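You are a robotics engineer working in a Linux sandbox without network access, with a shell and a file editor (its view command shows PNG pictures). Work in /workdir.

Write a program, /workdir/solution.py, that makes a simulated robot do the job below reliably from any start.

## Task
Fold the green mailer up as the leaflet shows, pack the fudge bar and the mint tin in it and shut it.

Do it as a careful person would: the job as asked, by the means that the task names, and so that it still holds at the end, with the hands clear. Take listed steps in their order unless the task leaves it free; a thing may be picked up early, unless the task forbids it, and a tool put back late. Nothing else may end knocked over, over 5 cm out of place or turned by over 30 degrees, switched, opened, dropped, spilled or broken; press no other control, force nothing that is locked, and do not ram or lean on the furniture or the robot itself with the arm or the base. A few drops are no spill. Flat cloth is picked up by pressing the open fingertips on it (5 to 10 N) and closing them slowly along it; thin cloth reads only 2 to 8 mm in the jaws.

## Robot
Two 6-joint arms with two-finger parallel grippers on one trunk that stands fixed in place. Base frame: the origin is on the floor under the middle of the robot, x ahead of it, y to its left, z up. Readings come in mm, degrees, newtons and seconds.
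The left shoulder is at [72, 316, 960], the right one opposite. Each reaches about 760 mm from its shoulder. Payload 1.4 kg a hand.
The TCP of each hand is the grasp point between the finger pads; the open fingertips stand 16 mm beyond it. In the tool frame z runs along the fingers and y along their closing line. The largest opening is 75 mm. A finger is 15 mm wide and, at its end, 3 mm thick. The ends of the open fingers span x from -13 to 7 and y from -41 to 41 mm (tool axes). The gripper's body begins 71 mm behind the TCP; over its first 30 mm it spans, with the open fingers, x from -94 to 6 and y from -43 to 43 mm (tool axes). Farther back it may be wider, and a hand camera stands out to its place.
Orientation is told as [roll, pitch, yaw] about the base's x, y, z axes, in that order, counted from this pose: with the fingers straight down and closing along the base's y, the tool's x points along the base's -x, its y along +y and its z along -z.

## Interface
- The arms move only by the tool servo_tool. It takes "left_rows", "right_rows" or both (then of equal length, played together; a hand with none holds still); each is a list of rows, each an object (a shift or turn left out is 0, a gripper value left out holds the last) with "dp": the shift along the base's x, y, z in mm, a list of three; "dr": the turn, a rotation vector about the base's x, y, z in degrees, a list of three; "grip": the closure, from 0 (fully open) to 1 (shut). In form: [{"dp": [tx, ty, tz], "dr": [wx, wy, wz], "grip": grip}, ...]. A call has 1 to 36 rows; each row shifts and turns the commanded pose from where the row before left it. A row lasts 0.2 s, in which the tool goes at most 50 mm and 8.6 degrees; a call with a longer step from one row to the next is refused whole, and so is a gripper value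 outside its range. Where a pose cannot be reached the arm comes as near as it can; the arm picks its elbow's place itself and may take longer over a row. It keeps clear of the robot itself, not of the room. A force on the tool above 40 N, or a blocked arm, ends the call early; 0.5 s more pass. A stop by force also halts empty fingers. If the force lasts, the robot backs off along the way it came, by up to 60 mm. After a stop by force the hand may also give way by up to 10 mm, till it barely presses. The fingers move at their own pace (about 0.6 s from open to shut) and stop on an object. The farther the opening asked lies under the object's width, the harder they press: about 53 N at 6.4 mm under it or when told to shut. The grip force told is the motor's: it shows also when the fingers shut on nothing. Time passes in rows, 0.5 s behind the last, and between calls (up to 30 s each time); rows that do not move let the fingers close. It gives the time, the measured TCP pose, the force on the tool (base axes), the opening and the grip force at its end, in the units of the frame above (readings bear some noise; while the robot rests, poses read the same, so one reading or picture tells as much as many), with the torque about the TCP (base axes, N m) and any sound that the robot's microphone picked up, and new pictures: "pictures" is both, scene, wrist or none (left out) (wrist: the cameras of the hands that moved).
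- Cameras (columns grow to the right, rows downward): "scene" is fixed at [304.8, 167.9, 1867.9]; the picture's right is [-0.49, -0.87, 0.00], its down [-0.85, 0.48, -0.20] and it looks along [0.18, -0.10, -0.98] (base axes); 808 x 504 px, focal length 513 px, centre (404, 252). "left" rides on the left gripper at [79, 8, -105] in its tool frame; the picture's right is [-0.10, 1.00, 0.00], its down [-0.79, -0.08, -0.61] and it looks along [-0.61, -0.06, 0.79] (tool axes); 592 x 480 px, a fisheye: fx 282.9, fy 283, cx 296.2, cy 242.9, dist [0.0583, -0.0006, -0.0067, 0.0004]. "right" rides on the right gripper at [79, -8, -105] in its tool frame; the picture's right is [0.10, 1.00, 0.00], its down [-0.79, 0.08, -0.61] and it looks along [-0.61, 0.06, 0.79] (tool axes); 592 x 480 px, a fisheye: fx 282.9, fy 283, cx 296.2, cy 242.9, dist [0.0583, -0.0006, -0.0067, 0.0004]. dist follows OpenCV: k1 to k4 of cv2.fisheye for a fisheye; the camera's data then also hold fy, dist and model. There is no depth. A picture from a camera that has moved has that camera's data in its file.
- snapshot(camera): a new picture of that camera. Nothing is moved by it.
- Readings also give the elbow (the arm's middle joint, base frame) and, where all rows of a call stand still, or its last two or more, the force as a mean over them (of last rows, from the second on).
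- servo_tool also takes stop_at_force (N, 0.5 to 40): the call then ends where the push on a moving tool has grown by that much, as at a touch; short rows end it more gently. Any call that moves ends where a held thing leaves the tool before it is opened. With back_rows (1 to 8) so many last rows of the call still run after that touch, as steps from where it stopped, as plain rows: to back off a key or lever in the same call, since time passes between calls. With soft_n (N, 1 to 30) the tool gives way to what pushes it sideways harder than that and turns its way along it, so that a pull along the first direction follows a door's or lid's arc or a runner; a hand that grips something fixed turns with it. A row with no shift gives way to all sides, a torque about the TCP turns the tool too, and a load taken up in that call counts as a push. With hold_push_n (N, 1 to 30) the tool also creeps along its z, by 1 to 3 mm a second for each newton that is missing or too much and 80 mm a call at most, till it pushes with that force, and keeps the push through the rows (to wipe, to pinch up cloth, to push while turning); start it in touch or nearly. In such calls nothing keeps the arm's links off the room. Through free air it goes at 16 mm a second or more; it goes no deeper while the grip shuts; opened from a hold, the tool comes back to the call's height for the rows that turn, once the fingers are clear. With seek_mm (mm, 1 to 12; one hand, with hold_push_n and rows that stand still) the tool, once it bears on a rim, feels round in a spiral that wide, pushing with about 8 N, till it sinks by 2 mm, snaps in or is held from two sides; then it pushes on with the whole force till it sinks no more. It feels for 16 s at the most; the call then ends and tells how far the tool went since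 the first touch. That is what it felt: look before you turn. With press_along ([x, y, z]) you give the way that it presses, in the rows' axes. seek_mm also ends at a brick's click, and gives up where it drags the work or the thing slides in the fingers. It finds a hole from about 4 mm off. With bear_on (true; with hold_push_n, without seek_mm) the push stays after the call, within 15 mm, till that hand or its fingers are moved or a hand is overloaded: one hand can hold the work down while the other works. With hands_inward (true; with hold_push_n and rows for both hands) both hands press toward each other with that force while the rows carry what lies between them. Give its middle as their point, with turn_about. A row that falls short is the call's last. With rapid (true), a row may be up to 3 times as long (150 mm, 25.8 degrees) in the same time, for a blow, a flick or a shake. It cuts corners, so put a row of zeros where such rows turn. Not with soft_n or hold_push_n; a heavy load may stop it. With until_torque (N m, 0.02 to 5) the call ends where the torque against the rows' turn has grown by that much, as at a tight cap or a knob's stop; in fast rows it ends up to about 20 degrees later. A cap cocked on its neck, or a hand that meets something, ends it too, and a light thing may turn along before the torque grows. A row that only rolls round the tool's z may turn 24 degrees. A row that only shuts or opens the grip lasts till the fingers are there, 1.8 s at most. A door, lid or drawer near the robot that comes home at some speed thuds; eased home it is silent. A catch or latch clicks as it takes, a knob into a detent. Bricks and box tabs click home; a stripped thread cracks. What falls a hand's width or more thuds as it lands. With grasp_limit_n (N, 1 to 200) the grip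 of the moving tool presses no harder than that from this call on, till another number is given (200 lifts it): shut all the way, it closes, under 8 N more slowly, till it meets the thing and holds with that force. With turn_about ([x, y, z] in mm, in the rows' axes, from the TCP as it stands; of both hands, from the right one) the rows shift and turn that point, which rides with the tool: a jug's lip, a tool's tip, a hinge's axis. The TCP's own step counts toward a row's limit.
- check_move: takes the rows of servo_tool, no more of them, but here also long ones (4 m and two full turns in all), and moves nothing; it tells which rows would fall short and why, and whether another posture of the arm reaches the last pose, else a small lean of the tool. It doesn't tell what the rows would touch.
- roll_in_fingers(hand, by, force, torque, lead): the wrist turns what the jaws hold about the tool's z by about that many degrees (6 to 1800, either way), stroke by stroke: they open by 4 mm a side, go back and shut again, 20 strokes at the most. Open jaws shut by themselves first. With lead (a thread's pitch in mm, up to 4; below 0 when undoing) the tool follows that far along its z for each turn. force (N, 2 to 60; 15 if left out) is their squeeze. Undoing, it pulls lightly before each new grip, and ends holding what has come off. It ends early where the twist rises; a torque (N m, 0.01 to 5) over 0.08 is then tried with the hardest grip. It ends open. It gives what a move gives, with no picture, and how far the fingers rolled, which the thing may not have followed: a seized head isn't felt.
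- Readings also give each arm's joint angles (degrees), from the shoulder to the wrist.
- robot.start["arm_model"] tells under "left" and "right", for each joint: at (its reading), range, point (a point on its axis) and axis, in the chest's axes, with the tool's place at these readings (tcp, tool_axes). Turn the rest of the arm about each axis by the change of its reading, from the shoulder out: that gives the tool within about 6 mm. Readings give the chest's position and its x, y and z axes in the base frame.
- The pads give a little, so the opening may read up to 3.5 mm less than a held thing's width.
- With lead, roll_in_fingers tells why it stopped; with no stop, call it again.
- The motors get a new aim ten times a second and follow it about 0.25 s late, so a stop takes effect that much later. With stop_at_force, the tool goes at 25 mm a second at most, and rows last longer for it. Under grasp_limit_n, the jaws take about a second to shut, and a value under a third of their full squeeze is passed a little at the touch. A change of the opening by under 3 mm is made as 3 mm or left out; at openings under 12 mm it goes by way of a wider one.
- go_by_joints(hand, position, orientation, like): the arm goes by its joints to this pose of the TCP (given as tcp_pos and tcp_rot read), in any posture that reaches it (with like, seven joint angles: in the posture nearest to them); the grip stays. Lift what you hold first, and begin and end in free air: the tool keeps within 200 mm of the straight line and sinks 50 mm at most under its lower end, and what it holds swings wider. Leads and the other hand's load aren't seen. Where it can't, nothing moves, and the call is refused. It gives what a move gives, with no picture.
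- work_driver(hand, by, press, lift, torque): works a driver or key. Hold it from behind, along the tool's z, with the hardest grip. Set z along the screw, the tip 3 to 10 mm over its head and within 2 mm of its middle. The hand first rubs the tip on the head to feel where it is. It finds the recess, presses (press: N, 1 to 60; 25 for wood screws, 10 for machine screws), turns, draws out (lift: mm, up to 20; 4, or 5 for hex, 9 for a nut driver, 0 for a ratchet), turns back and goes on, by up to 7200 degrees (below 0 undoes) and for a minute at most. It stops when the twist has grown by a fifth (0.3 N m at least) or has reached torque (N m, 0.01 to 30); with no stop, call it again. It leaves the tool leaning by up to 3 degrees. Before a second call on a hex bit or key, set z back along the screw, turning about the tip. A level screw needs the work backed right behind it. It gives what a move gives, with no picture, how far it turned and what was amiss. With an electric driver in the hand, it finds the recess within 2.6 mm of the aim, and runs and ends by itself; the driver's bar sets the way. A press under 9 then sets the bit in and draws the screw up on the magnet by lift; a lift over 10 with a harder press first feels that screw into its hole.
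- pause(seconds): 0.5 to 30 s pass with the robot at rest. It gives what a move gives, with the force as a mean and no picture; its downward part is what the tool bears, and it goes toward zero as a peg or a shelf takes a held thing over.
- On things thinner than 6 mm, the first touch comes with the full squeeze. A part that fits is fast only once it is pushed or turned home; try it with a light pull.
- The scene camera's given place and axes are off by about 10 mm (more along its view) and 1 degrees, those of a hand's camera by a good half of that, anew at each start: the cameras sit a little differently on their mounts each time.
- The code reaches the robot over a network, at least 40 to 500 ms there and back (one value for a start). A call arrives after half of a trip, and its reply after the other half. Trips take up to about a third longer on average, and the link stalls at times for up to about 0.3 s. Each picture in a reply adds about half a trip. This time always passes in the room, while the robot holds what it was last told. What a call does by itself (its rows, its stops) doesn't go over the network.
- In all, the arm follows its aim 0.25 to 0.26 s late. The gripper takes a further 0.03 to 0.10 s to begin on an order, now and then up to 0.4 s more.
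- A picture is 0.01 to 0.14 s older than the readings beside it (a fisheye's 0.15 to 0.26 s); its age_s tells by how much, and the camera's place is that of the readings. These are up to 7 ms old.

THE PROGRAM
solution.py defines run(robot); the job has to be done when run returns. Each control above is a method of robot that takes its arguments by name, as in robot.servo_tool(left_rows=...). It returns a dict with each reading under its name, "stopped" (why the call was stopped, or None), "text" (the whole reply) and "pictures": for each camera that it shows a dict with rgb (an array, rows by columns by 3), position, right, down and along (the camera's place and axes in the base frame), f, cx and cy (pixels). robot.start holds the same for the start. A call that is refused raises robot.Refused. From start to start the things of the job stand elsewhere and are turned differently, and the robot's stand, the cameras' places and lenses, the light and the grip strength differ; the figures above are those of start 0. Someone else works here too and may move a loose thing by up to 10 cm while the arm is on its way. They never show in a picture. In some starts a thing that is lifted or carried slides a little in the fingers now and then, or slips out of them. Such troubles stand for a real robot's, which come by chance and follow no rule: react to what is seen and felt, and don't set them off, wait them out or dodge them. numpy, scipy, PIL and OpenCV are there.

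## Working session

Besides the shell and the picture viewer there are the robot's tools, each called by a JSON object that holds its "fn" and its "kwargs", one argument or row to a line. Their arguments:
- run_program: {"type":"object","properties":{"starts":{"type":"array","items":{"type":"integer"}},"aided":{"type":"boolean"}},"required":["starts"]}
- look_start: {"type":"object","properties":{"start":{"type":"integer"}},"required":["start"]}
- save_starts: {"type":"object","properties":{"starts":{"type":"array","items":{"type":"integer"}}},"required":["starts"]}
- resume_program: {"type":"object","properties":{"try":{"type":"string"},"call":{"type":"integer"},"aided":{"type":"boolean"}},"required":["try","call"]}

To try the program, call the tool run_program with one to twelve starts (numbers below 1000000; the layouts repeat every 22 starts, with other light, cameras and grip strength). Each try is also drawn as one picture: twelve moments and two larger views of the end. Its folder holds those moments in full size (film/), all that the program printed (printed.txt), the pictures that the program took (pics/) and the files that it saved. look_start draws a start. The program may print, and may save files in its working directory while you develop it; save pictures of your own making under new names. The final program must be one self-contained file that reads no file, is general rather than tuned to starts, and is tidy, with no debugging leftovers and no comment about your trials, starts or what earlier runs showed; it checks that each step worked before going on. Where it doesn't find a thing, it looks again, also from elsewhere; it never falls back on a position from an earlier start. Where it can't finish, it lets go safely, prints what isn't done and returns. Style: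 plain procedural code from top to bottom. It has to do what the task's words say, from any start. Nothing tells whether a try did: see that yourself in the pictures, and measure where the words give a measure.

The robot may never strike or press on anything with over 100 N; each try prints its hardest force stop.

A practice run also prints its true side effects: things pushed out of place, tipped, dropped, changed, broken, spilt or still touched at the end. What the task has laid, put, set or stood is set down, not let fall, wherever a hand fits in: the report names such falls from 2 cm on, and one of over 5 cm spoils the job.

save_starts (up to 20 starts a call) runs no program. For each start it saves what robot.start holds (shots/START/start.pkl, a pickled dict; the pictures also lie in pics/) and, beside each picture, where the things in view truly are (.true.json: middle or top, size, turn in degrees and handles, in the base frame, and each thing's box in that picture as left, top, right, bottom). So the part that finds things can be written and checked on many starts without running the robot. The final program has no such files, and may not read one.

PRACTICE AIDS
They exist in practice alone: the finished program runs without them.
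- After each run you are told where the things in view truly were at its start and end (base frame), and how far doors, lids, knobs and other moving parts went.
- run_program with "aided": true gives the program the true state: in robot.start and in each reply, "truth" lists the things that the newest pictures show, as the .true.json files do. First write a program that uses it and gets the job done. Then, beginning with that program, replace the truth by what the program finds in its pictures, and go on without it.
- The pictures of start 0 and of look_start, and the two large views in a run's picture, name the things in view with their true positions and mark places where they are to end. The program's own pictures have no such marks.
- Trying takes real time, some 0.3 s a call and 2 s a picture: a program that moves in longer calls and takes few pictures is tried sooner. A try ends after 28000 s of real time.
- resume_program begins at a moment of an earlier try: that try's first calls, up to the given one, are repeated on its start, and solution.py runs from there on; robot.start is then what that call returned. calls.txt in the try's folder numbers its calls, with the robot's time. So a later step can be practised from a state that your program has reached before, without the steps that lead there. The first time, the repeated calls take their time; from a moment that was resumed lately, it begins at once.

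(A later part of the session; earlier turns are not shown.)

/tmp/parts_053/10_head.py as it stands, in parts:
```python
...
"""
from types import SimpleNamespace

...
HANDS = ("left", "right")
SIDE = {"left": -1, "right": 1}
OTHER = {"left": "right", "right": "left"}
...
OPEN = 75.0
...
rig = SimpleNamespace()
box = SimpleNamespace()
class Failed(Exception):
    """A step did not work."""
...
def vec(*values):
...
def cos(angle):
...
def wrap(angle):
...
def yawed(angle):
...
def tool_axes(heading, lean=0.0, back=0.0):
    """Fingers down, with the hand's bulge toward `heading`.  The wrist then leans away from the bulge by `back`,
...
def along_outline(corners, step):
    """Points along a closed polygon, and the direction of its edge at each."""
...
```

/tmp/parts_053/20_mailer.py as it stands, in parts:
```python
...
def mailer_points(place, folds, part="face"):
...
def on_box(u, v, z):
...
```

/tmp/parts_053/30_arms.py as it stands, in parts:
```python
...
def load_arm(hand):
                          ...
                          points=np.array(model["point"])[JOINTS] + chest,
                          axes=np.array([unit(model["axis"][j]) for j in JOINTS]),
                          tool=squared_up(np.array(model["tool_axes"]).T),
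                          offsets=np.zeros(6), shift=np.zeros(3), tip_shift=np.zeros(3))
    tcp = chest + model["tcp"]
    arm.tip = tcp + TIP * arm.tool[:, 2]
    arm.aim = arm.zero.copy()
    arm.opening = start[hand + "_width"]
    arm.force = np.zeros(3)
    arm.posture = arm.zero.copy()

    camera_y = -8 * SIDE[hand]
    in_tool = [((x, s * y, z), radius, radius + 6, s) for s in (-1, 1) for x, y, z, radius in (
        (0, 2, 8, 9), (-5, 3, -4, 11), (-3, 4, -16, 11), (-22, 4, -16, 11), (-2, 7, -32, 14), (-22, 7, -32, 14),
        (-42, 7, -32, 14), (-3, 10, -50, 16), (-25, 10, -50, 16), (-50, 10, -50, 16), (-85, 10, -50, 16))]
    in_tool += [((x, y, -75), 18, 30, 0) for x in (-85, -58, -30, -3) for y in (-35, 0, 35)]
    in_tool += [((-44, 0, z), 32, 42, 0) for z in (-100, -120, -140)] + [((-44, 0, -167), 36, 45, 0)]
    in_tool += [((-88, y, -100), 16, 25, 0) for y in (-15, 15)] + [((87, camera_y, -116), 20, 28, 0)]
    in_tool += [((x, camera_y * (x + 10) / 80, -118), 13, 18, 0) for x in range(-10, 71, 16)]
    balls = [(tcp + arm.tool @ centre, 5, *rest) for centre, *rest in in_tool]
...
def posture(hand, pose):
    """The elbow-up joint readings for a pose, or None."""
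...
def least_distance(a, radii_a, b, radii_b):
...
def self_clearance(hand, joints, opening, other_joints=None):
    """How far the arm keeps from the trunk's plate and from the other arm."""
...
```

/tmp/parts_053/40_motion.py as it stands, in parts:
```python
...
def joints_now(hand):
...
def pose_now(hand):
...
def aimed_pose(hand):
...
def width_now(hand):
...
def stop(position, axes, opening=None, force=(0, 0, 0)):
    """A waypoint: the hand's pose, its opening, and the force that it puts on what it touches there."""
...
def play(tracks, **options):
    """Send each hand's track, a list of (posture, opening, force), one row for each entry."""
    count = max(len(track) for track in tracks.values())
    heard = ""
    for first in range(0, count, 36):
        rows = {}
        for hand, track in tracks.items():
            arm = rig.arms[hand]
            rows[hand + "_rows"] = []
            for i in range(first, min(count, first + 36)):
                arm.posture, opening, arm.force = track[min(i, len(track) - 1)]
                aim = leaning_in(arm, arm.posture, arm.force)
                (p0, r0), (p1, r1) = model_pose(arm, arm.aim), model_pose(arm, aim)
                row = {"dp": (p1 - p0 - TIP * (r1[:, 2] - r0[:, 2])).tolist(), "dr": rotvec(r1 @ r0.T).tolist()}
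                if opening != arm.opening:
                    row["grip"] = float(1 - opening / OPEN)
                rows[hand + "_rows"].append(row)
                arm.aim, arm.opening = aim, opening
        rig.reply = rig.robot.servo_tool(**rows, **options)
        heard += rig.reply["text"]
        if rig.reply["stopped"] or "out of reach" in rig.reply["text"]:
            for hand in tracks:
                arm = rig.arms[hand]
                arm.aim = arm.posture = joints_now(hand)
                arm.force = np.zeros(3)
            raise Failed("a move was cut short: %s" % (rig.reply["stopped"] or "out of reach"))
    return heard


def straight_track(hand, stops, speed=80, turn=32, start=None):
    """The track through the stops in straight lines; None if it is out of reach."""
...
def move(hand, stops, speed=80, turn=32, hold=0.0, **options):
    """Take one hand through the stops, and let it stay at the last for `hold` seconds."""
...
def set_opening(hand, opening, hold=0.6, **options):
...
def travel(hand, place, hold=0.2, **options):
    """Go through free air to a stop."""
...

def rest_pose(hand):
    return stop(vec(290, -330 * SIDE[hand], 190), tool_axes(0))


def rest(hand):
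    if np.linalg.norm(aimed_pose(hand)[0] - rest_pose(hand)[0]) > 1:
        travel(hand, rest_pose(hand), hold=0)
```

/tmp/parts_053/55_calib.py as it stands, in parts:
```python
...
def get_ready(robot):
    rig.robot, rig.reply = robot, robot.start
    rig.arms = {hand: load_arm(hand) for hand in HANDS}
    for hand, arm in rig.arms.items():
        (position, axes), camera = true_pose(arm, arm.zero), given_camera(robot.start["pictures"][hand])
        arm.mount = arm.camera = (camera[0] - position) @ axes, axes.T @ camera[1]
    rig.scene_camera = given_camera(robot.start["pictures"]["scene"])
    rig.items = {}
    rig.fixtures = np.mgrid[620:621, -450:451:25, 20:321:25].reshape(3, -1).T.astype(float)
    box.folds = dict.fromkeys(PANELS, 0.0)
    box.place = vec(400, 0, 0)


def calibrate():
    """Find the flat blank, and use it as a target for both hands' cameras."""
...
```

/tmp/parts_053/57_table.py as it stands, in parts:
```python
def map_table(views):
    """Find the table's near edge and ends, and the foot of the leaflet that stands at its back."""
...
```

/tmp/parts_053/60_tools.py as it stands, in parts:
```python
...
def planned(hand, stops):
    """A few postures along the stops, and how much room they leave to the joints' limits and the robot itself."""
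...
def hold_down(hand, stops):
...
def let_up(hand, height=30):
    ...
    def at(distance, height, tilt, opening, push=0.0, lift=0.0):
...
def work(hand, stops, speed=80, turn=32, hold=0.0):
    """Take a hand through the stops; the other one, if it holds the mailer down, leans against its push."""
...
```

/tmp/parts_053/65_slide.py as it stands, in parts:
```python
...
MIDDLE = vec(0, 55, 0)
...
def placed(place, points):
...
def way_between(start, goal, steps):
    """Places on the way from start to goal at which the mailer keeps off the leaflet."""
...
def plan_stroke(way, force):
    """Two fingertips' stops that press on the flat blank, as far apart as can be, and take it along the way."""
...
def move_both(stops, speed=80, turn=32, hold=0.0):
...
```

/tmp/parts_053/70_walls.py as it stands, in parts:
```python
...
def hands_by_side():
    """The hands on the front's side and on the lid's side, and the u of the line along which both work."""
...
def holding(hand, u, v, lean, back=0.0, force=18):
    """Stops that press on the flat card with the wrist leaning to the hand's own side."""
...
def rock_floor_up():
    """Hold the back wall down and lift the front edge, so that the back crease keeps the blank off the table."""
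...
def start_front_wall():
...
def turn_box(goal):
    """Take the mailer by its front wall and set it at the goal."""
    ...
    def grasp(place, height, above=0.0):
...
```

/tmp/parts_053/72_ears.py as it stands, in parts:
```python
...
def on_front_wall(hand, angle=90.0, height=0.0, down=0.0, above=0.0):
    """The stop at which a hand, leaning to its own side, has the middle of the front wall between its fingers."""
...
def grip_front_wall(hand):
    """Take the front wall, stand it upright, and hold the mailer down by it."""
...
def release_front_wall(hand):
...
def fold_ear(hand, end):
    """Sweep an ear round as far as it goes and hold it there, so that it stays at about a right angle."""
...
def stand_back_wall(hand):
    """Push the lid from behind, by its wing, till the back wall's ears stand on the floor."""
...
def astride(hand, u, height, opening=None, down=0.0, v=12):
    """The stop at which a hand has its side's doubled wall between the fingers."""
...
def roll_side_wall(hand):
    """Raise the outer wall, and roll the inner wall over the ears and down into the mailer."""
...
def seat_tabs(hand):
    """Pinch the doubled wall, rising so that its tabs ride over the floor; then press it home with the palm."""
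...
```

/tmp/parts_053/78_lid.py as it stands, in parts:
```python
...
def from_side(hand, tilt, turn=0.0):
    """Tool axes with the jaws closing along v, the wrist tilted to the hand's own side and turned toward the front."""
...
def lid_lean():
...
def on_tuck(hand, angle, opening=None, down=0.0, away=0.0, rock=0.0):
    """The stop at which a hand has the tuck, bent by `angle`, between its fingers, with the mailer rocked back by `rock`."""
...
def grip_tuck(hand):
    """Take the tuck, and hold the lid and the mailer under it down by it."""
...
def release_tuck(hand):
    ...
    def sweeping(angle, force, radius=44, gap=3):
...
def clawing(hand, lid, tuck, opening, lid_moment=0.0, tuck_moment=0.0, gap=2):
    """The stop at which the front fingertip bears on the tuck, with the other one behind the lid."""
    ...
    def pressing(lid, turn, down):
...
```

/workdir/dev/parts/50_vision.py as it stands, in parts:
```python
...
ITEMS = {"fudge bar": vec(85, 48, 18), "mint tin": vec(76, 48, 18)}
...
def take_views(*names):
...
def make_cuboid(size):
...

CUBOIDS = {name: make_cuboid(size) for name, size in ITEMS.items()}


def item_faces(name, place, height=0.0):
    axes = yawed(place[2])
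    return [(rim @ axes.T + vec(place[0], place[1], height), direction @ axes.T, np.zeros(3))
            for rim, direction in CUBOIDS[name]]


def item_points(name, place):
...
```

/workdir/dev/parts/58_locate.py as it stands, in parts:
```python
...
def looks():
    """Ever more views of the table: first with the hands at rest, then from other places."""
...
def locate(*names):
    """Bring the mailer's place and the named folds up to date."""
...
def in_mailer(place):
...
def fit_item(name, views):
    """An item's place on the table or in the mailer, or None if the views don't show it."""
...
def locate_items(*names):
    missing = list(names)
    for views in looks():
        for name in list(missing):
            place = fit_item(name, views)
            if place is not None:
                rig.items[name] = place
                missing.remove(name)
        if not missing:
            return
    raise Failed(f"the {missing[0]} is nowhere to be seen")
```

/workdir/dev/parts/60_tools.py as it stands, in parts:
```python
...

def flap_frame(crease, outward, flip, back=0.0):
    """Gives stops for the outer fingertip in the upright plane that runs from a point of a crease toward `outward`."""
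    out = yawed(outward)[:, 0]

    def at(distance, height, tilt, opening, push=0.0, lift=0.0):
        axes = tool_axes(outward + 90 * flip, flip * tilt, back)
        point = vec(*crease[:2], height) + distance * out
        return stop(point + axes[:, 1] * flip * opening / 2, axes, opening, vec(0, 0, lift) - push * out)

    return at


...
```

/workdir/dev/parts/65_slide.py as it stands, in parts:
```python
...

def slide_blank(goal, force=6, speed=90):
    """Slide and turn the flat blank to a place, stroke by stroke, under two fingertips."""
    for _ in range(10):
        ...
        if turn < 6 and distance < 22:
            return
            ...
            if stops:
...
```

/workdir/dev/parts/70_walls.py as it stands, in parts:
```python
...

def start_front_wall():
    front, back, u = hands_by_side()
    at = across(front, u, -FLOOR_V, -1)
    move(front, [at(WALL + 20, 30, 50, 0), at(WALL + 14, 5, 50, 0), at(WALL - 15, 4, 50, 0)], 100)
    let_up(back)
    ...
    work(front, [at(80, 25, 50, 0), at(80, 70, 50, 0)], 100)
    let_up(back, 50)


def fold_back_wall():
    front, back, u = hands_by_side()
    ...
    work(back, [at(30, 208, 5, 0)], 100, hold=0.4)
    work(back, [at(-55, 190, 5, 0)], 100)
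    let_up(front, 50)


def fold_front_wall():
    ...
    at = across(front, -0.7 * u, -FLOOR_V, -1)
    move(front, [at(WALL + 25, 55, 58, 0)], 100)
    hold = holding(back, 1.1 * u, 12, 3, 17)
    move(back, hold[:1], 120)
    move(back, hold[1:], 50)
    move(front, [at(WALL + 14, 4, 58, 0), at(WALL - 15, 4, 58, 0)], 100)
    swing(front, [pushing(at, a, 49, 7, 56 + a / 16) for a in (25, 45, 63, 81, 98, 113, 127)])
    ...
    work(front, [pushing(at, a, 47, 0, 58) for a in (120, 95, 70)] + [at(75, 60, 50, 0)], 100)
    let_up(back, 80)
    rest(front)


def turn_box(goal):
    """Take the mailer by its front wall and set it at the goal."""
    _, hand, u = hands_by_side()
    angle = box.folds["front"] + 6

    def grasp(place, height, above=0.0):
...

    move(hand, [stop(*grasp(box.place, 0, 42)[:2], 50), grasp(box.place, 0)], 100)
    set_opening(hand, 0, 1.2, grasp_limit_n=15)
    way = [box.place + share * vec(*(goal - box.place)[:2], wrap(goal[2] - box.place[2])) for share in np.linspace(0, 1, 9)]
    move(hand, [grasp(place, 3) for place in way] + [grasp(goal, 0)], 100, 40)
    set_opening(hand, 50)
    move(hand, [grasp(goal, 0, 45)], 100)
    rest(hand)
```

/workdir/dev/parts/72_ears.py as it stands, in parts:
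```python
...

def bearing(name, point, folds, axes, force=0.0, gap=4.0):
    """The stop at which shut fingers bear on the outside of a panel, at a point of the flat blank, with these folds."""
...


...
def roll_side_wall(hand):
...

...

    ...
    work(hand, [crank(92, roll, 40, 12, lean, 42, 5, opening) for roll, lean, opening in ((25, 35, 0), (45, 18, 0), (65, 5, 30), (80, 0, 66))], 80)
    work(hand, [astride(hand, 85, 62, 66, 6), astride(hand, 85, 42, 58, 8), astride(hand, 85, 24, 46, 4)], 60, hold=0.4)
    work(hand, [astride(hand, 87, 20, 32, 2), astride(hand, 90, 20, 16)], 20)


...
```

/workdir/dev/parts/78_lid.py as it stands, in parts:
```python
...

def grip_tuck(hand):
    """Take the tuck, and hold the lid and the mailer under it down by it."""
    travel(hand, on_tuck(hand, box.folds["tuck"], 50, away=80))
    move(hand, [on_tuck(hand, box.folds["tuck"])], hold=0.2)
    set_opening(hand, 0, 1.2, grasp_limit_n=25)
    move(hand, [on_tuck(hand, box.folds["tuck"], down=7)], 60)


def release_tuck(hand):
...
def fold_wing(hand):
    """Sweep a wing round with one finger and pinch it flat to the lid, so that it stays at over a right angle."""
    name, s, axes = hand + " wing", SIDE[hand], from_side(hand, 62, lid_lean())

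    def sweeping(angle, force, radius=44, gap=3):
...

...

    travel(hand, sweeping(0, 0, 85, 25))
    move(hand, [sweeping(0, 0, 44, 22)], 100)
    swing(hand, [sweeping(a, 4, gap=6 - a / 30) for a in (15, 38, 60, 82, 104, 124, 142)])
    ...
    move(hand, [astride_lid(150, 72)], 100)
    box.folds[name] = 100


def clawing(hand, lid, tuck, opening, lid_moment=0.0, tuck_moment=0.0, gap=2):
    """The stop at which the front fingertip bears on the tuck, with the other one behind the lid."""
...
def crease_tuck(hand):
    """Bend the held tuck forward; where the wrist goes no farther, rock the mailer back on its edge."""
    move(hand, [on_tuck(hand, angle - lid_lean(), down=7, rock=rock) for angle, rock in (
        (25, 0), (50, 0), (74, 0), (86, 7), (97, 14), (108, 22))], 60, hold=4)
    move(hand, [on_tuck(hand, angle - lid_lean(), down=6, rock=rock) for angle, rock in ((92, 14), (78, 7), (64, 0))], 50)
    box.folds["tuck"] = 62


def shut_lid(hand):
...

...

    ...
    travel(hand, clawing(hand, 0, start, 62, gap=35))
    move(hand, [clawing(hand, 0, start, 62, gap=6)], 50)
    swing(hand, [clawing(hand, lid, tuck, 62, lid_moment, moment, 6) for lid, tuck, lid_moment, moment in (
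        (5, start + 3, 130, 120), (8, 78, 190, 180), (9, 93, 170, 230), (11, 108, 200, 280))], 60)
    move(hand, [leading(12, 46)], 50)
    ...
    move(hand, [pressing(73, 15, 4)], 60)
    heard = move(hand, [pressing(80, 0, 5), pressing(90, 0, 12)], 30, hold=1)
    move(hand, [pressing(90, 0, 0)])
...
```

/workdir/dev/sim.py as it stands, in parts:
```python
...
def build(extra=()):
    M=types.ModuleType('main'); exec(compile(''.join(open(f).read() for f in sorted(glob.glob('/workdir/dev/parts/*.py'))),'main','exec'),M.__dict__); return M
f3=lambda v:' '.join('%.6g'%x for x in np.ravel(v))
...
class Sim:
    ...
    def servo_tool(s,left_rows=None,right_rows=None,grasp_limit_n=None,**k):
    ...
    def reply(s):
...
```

```bash
cd /workdir && python3 - <<'E'
def sub(f,old,new,cnt=1):
    f='dev/parts/'+f; s=open(f).read(); assert old in s,(f,old); open(f,'w').write(s.replace(old,new) if cnt==0 else s.replace(old,new,cnt))
# motion
sub('40_motion.py','''        rows = {}
        for hand, track in tracks.items():''','''        rows, before = {}, {hand: dict(vars(rig.arms[hand])) for hand in tracks}
        for hand, track in tracks.items():''')
sub('40_motion.py','''        rig.reply = rig.robot.servo_tool(**rows, **options)
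''','''        try:
            rig.reply = rig.robot.servo_tool(**rows, **options)
        except rig.robot.Refused as refusal:
            for hand in tracks:
                vars(rig.arms[hand]).update(before[hand])
            raise Failed(f"a move was refused: {refusal}") from None
''')
sub('40_motion.py','''                arm.force = np.zeros(3)
            raise''','''                arm.force, arm.astray = np.zeros(3), True
            raise''')
sub('30_arms.py','''    arm.posture = arm.zero.copy()
''','''    arm.posture = arm.zero.copy()
    arm.astray = False
''')
s=open('dev/parts/40_motion.py').read(); s=s[:s.index('def rest_pose')]+'''def rest_pose(hand):
    return stop(vec(290, -330 * SIDE[hand], 190), tool_axes(0), 0)


def is_resting(hand):
    return np.linalg.norm(aimed_pose(hand)[0] - rest_pose(hand)[0]) < 1


def rest(hand):
    if not is_resting(hand):
        travel(hand, rest_pose(hand))


def back_off(hand):
    """Let go of what the hand holds or presses on, setting an item down first, and draw the fingers back."""
    arm = rig.arms[hand]
    position, axes = pose_now(hand)
    if arm.opening == 0 and width_now(hand) > 40 and axes[2, 2] < -0.6:
        with suppress(Failed):
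            move(hand, [stop(vec(*position[:2], 9), axes)], 25, stop_at_force=10)
    position, axes = pose_now(hand)
    opening = min(OPEN, width_now(hand) + 14) if arm.opening == 0 and width_now(hand) > 1.5 else arm.opening
    move(hand, [stop(position, axes, opening)], hold=0.6)
    for way in (-70 * axes[:, 2], vec(0, 0, 70), -35 * axes[:, 2]):
        if straight_track(hand, [stop(position + way, axes)]):
            move(hand, [stop(position + way, axes)], hold=0.2)
            break
    if arm.astray:
        arm.aim = arm.posture = joints_now(hand)
        rig.reply = rig.robot.go_by_joints(hand=hand, position=list(rig.reply[hand + "_tcp_pos"]),
                                           orientation=list(rig.reply[hand + "_tcp_rot"]))
        arm.astray = False


def withdraw():
    """Take both hands off their work and back to their rests."""
    for hand in sorted(HANDS, key=lambda hand: width_now(hand) > 1.5 and rig.arms[hand].opening == 0):
        with suppress(Failed, rig.robot.Refused):
            if not is_resting(hand):
                back_off(hand)
    for hand in 2 * HANDS:
        with suppress(Failed):
            rest(hand)


'''; open('dev/parts/40_motion.py','w').write(s)
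sub('10_head.py','from types import','from contextlib import suppress\nfrom types import')
# vision: tin = top face only
sub('50_vision.py','''CUBOIDS = {name: make_cuboid(size) for name, size in ITEMS.items()}
''','''TIN_TOP = [(x * a, y * b, 17.5) for x, y in ((1, 1), (-1, 1), (-1, -1), (1, -1))
           for a, b in ((37.5, 17), (35.5, 21.5), (31, 23.5))[::x * y]]
COLOURED_FACES = {"fudge bar": make_cuboid(ITEMS["fudge bar"]), "mint tin": [along_outline(np.array(TIN_TOP), 4.0)]}
''')
sub('50_vision.py','in CUBOIDS[name]]','in COLOURED_FACES[name]]')
# walls
sub('70_walls.py','''    move(front, [at(WALL + 25, 55, 58, 0)], 100)
    hold = holding(back, 1.1 * u, 12, 3, 17)
    move(back, hold[:1], 120)
    move(back, hold[1:], 50)
''','''    travel(front, at(WALL + 25, 55, 58, 0))
    hold_down(back, holding(back, 1.1 * u, 12, 3, 17))
''')
sub('70_walls.py','''    let_up(back, 80)
    rest(front)
''','''    let_up(back, 80)
    box.folds["front"] = 80
''')
sub('70_walls.py','''    work(back, [at(-55, 190, 5, 0)], 100)
    let_up(front, 50)
''','''    work(back, [at(-55, 190, 5, 0)], 100)
    let_up(front, 50)
    box.folds["back"] = 80
''')
sub('70_walls.py','''def start_front_wall():
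    front, back, u = hands_by_side()
''','''def start_front_wall():
    rock_floor_up()
    front, back, u = hands_by_side()
''')
sub('70_walls.py','''    let_up(back, 50)

''','''    let_up(back, 50)
    box.folds.update(front=28, back=10)

''')
sub('70_walls.py','''    move(hand, [stop(*grasp(box.place, 0, 42)[:2], 50), grasp(box.place, 0)], 100)
    set_opening(hand, 0, 1.2, grasp_limit_n=15)
''','''    travel(hand, stop(*grasp(box.place, 0, 42)[:2], 50))
    move(hand, [grasp(box.place, 0)], 100)
    grip_card(hand, 15)
''')
sub('70_walls.py','''    move(hand, [grasp(goal, 0, 45)], 100)
    rest(hand)
''','''    move(hand, [grasp(goal, 0, 45)], 100)
    box.place = goal
''')
sub('60_tools.py','''def flap_frame(''','''def grip_card(hand, force):
    set_opening(hand, 0, 1.2, grasp_limit_n=force)
    if not 1.2 < width_now(hand) < 9:
        raise Failed(f"the {hand} hand hasn't got the card")


def flap_frame(''')
sub('72_ears.py','''    set_opening(hand, 0, 1.2, grasp_limit_n=25)
    move(hand, [on_front_wall(hand, angle, down=6), on_front_wall(hand, down=12)], 60)
    box.folds["front"] = 90
''','''    grip_card(hand, 25)
    if not is_at(facing_place(), 12, 4):
        move(hand, [on_front_wall(hand, angle, 3)])
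        box.place = facing_place()
        move(hand, [on_front_wall(hand, angle, 3)], 60, 20)
    move(hand, [on_front_wall(hand, angle, down=6), on_front_wall(hand, down=12)], 60)
    box.folds["front"] = 90
''')
sub('72_ears.py','''def bearing(''','''def facing_place():
    """Where the mailer stands with its front wall toward the robot."""
    return vec(max(392, rig.table.near + 68), 0, -90)


def bearing(''')
s=open('dev/parts/72_ears.py').read().rstrip('\n')+'''


def fold_ears(hand):
    grip_front_wall(OTHER[hand])
    for end in ("back", "front"):
        if box.folds[f"{hand} {end} ear"] < 70:
            fold_ear(hand, end)
    rest(hand)
    release_front_wall(OTHER[hand])


def is_rolled(hand):
    return box.folds[hand + " outer"] > 78 and box.folds[hand + " top"] + box.folds[hand + " inner"] > 150


def fold_side_wall(hand):
    rolled = is_rolled(hand)
    grip_front_wall(OTHER[hand])
    if rolled:
        travel(hand, astride(hand, 90, 95, 36, v=-15))
        move(hand, [astride(hand, 90, 30), astride(hand, 90, 20, 16)], 60)
    else:
        if not box.latched:
            stand_back_wall(hand)
        roll_side_wall(hand)
    box.folds.update({f"{hand} {part}": 90 for part in ("outer", "top", "inner", "front ear", "back ear")})
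    if seat_tabs(hand):
        box.latched.add(hand)
    rest(hand)
    release_front_wall(OTHER[hand])


'''
s=s.replace('''    work(hand, [astride(hand, 85, 62, 66, 6), astride(hand, 85, 42, 58, 8), astride(hand, 85, 24, 46, 4)], 60, hold=0.4)
    work(hand, [astride(hand, 87, 20, 32, 2), astride(hand, 90, 20, 16)], 20)''','''    work(hand, [astride(hand, 85, 62, 66, 6), astride(hand, 85, 42, 58, 8), astride(hand, 85, 24, 46, 4)], 60, hold=0.4)
    work(hand, [astride(hand, 87, 20, 32, 2), astride(hand, 90, 20, 16)], 20)''')
open('dev/parts/72_ears.py','w').write(s)
sub('55_calib.py','''    box.place = vec(400, 0, 0)
''','''    box.place, box.latched = vec(400, 0, 0), set()
''')
# slide
s=open('dev/parts/65_slide.py').read(); s=s[:s.index('def slide_blank')]+'''def is_at(goal, distance, turn):
    return (abs(wrap(goal[2] - box.place[2])) < turn
            and np.linalg.norm(placed(goal, MIDDLE) - placed(box.place, MIDDLE)) < distance)


def sideways_place():
    """Where the blank lies with its lid toward one hand and its front wall toward the other."""
    x = np.clip(400, rig.table.near + 95, rig.table.near + 180)
    return vec(x, 35, 180) if cos(box.place[2]) < -0.5 else vec(x, -35, 0)


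def slide_blank():
    """Slide and turn the flat blank by one stroke toward its sideways place, under two fingertips."""
    goal = sideways_place()
    turn, distance = abs(wrap(goal[2] - box.place[2])), np.linalg.norm(placed(goal, MIDDLE) - placed(box.place, MIDDLE))
    beyond = box.place + 1.2 * vec(*(goal - box.place)[:2], wrap(goal[2] - box.place[2]))
    way = way_between(box.place, beyond, int(turn / 3.5 + distance / 12) + 2)
    for count in (14, 10, 7, 4):
        stops = plan_stroke(way[:count + 1], 6)
        if stops:
            break
    else:
        raise Failed("the hands can't reach the blank")
    for hand in sorted(HANDS, key=lambda hand: -self_clearance(hand, posture(hand, stops[hand][0]), 0)):
        travel(hand, stops[hand][0], hold=0)
    move_both({hand: stops[hand][1:3] for hand in HANDS}, 60)
    move_both({hand: stops[hand][3:] for hand in HANDS}, 90)
    move_both({hand: [stop(*pose_now(hand)), stop(pose_now(hand)[0] + vec(0, 0, 40), stops[hand][0][1])] for hand in HANDS}, 150)
    box.place = way[:count + 1][-2]


'''; open('dev/parts/65_slide.py','w').write(s)
sub('78_lid.py','''    set_opening(hand, 0, 1.2, grasp_limit_n=25)
''','''    grip_card(hand, 25)
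''')
s=open('dev/parts/78_lid.py').read()
s=s.replace('''    name, s, axes = hand + " wing", SIDE[hand], from_side(hand, 62, lid_lean())
''','''    name, s, axes = hand + " wing", SIDE[hand], from_side(hand, 62, lid_lean())
''').replace('''    travel(hand, sweeping(0, 0, 85, 25))
''','''    grip_tuck(OTHER[hand])
    travel(hand, sweeping(0, 0, 85, 25))
''').replace('''    box.folds[name] = 100
''','''    box.folds[name] = 100
    rest(hand)
    release_tuck(OTHER[hand])
''').replace('''    move(hand, [on_tuck(hand, angle - lid_lean(), down=7, rock=rock) for angle, rock in (
        (25, 0), (50, 0), (74, 0), (86, 7), (97, 14), (108, 22))], 60, hold=4)''','''    grip_tuck(hand)
    move(hand, [on_tuck(hand, angle - lid_lean(), down=7, rock=rock) for angle, rock in (
        (25, 0), (50, 0), (74, 0), (86, 7), (97, 14), (108, 22)) if angle > box.folds["tuck"]], 60, hold=4)''').replace('''    box.folds["tuck"] = 62
''','''    box.folds["tuck"] = 62
    release_tuck(hand)
''').replace('''    heard = move(hand, [pressing(80''','''    move(hand, [pressing(80''').replace('''    return heard
''','''    box.folds.update(lid=90, tuck=90)
''').replace('''    move(hand, [clawing(hand, 0, start, 62, gap=6)], 50)
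''','''    move(hand, [clawing(hand, 0, start, 62, gap=7)], 50)
''').replace("lid_moment, moment, 6) for","lid_moment, moment, 7) for").replace("(5, start + 3, 130, 120), (8, 78, 190, 180), (9, 93, 170, 230), (11, 108, 200, 280)","(4, start + 3, 90, 90), (6, 78, 130, 130), (8, 93, 130, 180), (10, 108, 160, 230)")
open('dev/parts/78_lid.py','w').write(s)
E
cat > dev/parts/75_items.py <<'E'
# ---------------------------------------------------------------- the fudge bar and the mint tin

SQUEEZE = {"fudge bar": 5, "mint tin": 10}
PACKING_TILT = 35


def on_item(place, back, height=0.0, opening=None):
    """The stop at which a hand has an item between its fingers, with the hand's bulge along the item."""
    return stop(placed(place, vec(back / 12, 0, 4 + back / 12 + height)), tool_axes(place[2], 0, back), opening)


def plan_carry(place, way, backs):
    """The hand, the turn and the tilt with which an item at `place` can be carried along the way, or None."""
    options = []
    for hand in HANDS:
        for back in backs:
            for turn in (0, 180):
                start = place + vec(0, 0, turn)
                stops = [on_item(start, back, 50, 70), on_item(start, back)]
                stops += [on_item(point, back, height) for point, height in [(start, 16)] + way]
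                options.append((min(planned(hand, stops)[1], 50) - abs(back - 25) / 10, hand, turn, back))
    room, *choice = max(options)
    return choice if room > 8 else None


def carry(name, way, backs):
    """Pick an item up, and set it down at the end of the way, a list of (place, height)."""
    choice = plan_carry(rig.items[name], way, backs)
    if choice is None:
        raise Failed(f"no hand can take the {name}")
    hand, turn, back = choice
    start = rig.items[name] + vec(0, 0, turn)
    travel(hand, on_item(start, back, 50, 70), hold=0.4)
    seen = fit_item(name, take_views(hand))
    change = None if seen is None else vec(*(seen - start)[:2], wrap(2 * (seen[2] - start[2])) / 2)
    if change is None or np.linalg.norm(change) > 16:
        raise Failed(f"the {name} is no longer where it was")
    start = start + change / 2
    move(hand, [on_item(start, back, 30), on_item(start, back)], 60, hold=0.2)
    set_opening(hand, 0, 2, grasp_limit_n=SQUEEZE[name])
    if not 42 < width_now(hand) < 54:
        raise Failed(f"the {hand} hand hasn't got the {name}")
    goal, floor = way[-1]
    move(hand, [on_item(place, back, height) for place, height in [(start, 16)] + way[:-1]], 130, 40)
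    move(hand, [on_item(goal, back, floor + 14)], 70, hold=0.2)
    move(hand, [stop(*on_item(goal, back, floor)[:3], (0, 0, -2))], 30, hold=0.2)
    set_opening(hand, 55)
    move(hand, [on_item(goal, back, way[-2][1] + 20)], 80)
    rig.items[name] = goal


def room_beside_work(name, place):
    """How far an item at this place keeps from where the blank and the hands will move."""
    points = item_points(name, place)[:, :2]
    way = np.vstack([mailer_points(step, box.folds)[::3, :2] for step in way_between(box.place, sideways_place(), 8)])
    return min(least_distance(points, np.full(len(points), 15), way, 0), np.abs(points[:, 1]).min() - 372)


def is_aside(name):
    place = rig.items[name]
    return room_beside_work(name, place) > 0 and bool(
        plan_carry(place, [(vec(400, np.sign(place[1]) * 170, 0), 16)], [PACKING_TILT]))


def put_aside(name):
    """Move an item to the end of the table on its side, clear of the work."""
    table, place = rig.table, rig.items[name]
    side, end = (1, table.left) if place[1] > 0 else (-1, -table.right)
    spots = [vec(x + max(350, table.near + 62), side * min(y, end - 36), 0) for y in (440, 500) for x in (0, 60, 120)]
    for spot in sorted(spots, key=lambda spot: -min(room_beside_work(name, spot), 25) // 5):
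        if plan_carry(place, [(spot, 0)], (0, 18, 35, 48)):
            break
    carry(name, [(spot, 16), (spot, 0)], (0, 18, 35, 48))


def pack(name):
    """Lay an item on the mailer's floor, beside the other one if that is in already."""
    def across_box(place):
        return ((place - box.place) @ yawed(box.place[2]))[0]

    side, floor = np.sign(across_box(rig.items[name])), CARD
    beside = vec(*on_box(side * 165, 4, 0)[:2], box.place[2] + 90)
    for other, place in rig.items.items():
        if other != name and in_mailer(place):
            side = -np.sign(across_box(place))
            if min(-side * across_box(point) for point in item_points(other, place)) < -4:
                floor += ITEMS[other][2]
    goal = vec(*on_box(side * 31.5, 4, 0)[:2], beside[2])
    carry(name, [(beside, 16), (beside, 82), (goal, 82), (goal, floor)], [PACKING_TILT])


E
cat > dev/parts/90_run.py <<'E'
# ---------------------------------------------------------------- the job

def survey():
    """Calibrate the hands on the flat blank, and find the table and the items."""
    map_table(calibrate())
    locate()
    locate_items(*ITEMS)
    rig.surveyed = True


def step(what, is_done, action, *arguments, folds=(), items=(), tries=3):
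    """A step of the job: its action is tried till the pictures after it show it done."""
    return SimpleNamespace(what=what, is_done=is_done, action=action, arguments=arguments, folds=folds, items=items, tries=tries)


def folded(angle, *names):
    return lambda: all(box.folds[name] > angle for name in names)


def job():
    ears = {hand: (hand + " back ear", hand + " front ear") for hand in HANDS}
    walls = ("front", "back", "lid") + ears["left"] + ears["right"]
    steps = [step(f"putting the {name} aside", lambda name=name: is_aside(name), put_aside, name, items=[name])
             for name in ITEMS]
    steps += [
        step("laying the blank out", lambda: is_at(sideways_place(), 22, 6), slide_blank, items=ITEMS, tries=12),
        *steps,
        step("starting the front wall", lambda: box.folds["front"] > 14 and box.folds["back"] > 3, start_front_wall,
             folds=walls[:2]),
        step("folding the back wall up", folded(60, "back"), fold_back_wall, folds=walls),
        step("folding the front wall up", folded(66, "front"), fold_front_wall, folds=walls),
        step("turning the mailer", lambda: is_at(facing_place(), 45, 14), turn_box, folds=walls)]
    steps += [step(f"folding the {hand} ears in", folded(70, *ears[hand]), fold_ears, hand, folds=walls) for hand in HANDS]
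    steps += [step(f"rolling the {hand} wall in", lambda hand=hand: is_rolled(hand) and hand in box.latched, fold_side_wall,
                   hand, folds=("front", "back", "lid", hand + " outer", hand + " inner")) for hand in HANDS[::-1]]
    steps += [step(f"packing the {name}", lambda name=name: in_mailer(rig.items[name]), pack, name,
                   folds=["lid"], items=ITEMS, tries=5) for name in ITEMS]
    steps += [step(f"folding the {hand} wing", folded(84, hand + " wing"), fold_wing, hand,
                   folds=("lid", "tuck", hand + " wing")) for hand in HANDS[::-1]]
    return steps + [
        step("folding the tuck", folded(52, "tuck"), crease_tuck, "right", folds=("lid", "tuck")),
        step("shutting the lid", folded(84, "lid"), shut_lid, "right", folds=("lid", "tuck"))]


def carry_out(step):
    for _ in range(step.tries):
        if step.is_done():
            return
        try:
            step.action(*step.arguments)
        except Failed as trouble:
            print(f"While {step.what}: {trouble}.")
            withdraw()
        locate(*step.folds)
        locate_items(*step.items)
    if not step.is_done():
        raise Failed(f"{step.what} didn't work")


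def run(robot):
    get_ready(robot)
    steps = job()
    try:
        survey()
        while steps:
            carry_out(steps[0])
            steps.pop(0)
        print("The mailer is folded, packed and shut.")
    except Failed as trouble:
        withdraw()
        print(f"Stopped: {trouble}. Not done:", ", ".join(step.what for step in steps))
E
python3 - <<'E'
def sub(f,old,new):
    f='/workdir/dev/parts/'+f; s=open(f).read(); assert old in s,(f,old); open(f,'w').write(s.replace(old,new,1))
sub('70_walls.py','def turn_box(goal):\n    """Take the mailer by its front wall and set it at the goal."""\n    _, hand, u = hands_by_side()\n    angle = box.folds["front"] + 6\n','def turn_box():\n    """Take the mailer by its front wall and turn that toward the robot."""\n    _, hand, u = hands_by_side()\n    angle, goal = box.folds["front"] + 6, facing_place()\n')
sub('58_locate.py','''    missing = list(names)
    for views in looks():''','''    missing = list(names)
    for views in looks() if missing else ():''')
sub('58_locate.py','''            return
    raise Failed(f"the {missing[0]} is nowhere to be seen")''','''            break
    if missing:
        raise Failed(f"the {missing[0]} is nowhere to be seen")''')
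sub('90_run.py','    rig.surveyed = True\n','')
E
grep -n "items" dev/parts/*.py | grep -v "\.items()" | wc -l
```

```text
19
```

```bash
cd /workdir; ls; ls dev dev/parts; wc -l dev/parts/*.py dev/driver.py
```

```text
dev
pics
runs
shots
solution.py
start0
dev:
__pycache__
driver.py
dry.py
guard.pkl
guard2.pkl
guardfit.py
kin.py
lib0.py
mont.py
parts
search.py
shape.py
sim.py
vis.py

dev/parts:
10_head.py
20_mailer.py
30_arms.py
40_motion.py
50_vision.py
55_calib.py
57_table.py
58_locate.py
60_tools.py
65_slide.py
70_walls.py
72_ears.py
75_items.py
78_lid.py
90_run.py
   87 dev/parts/10_head.py
   73 dev/parts/20_mailer.py
  131 dev/parts/30_arms.py
  203 dev/parts/40_motion.py
  190 dev/parts/50_vision.py
  127 dev/parts/55_calib.py
   27 dev/parts/57_table.py
   92 dev/parts/58_locate.py
   92 dev/parts/60_tools.py
   89 dev/parts/65_slide.py
  100 dev/parts/70_walls.py
  147 dev/parts/72_ears.py
   91 dev/parts/75_items.py
  117 dev/parts/78_lid.py
   70 dev/parts/90_run.py
   72 dev/driver.py
 1708 total
```

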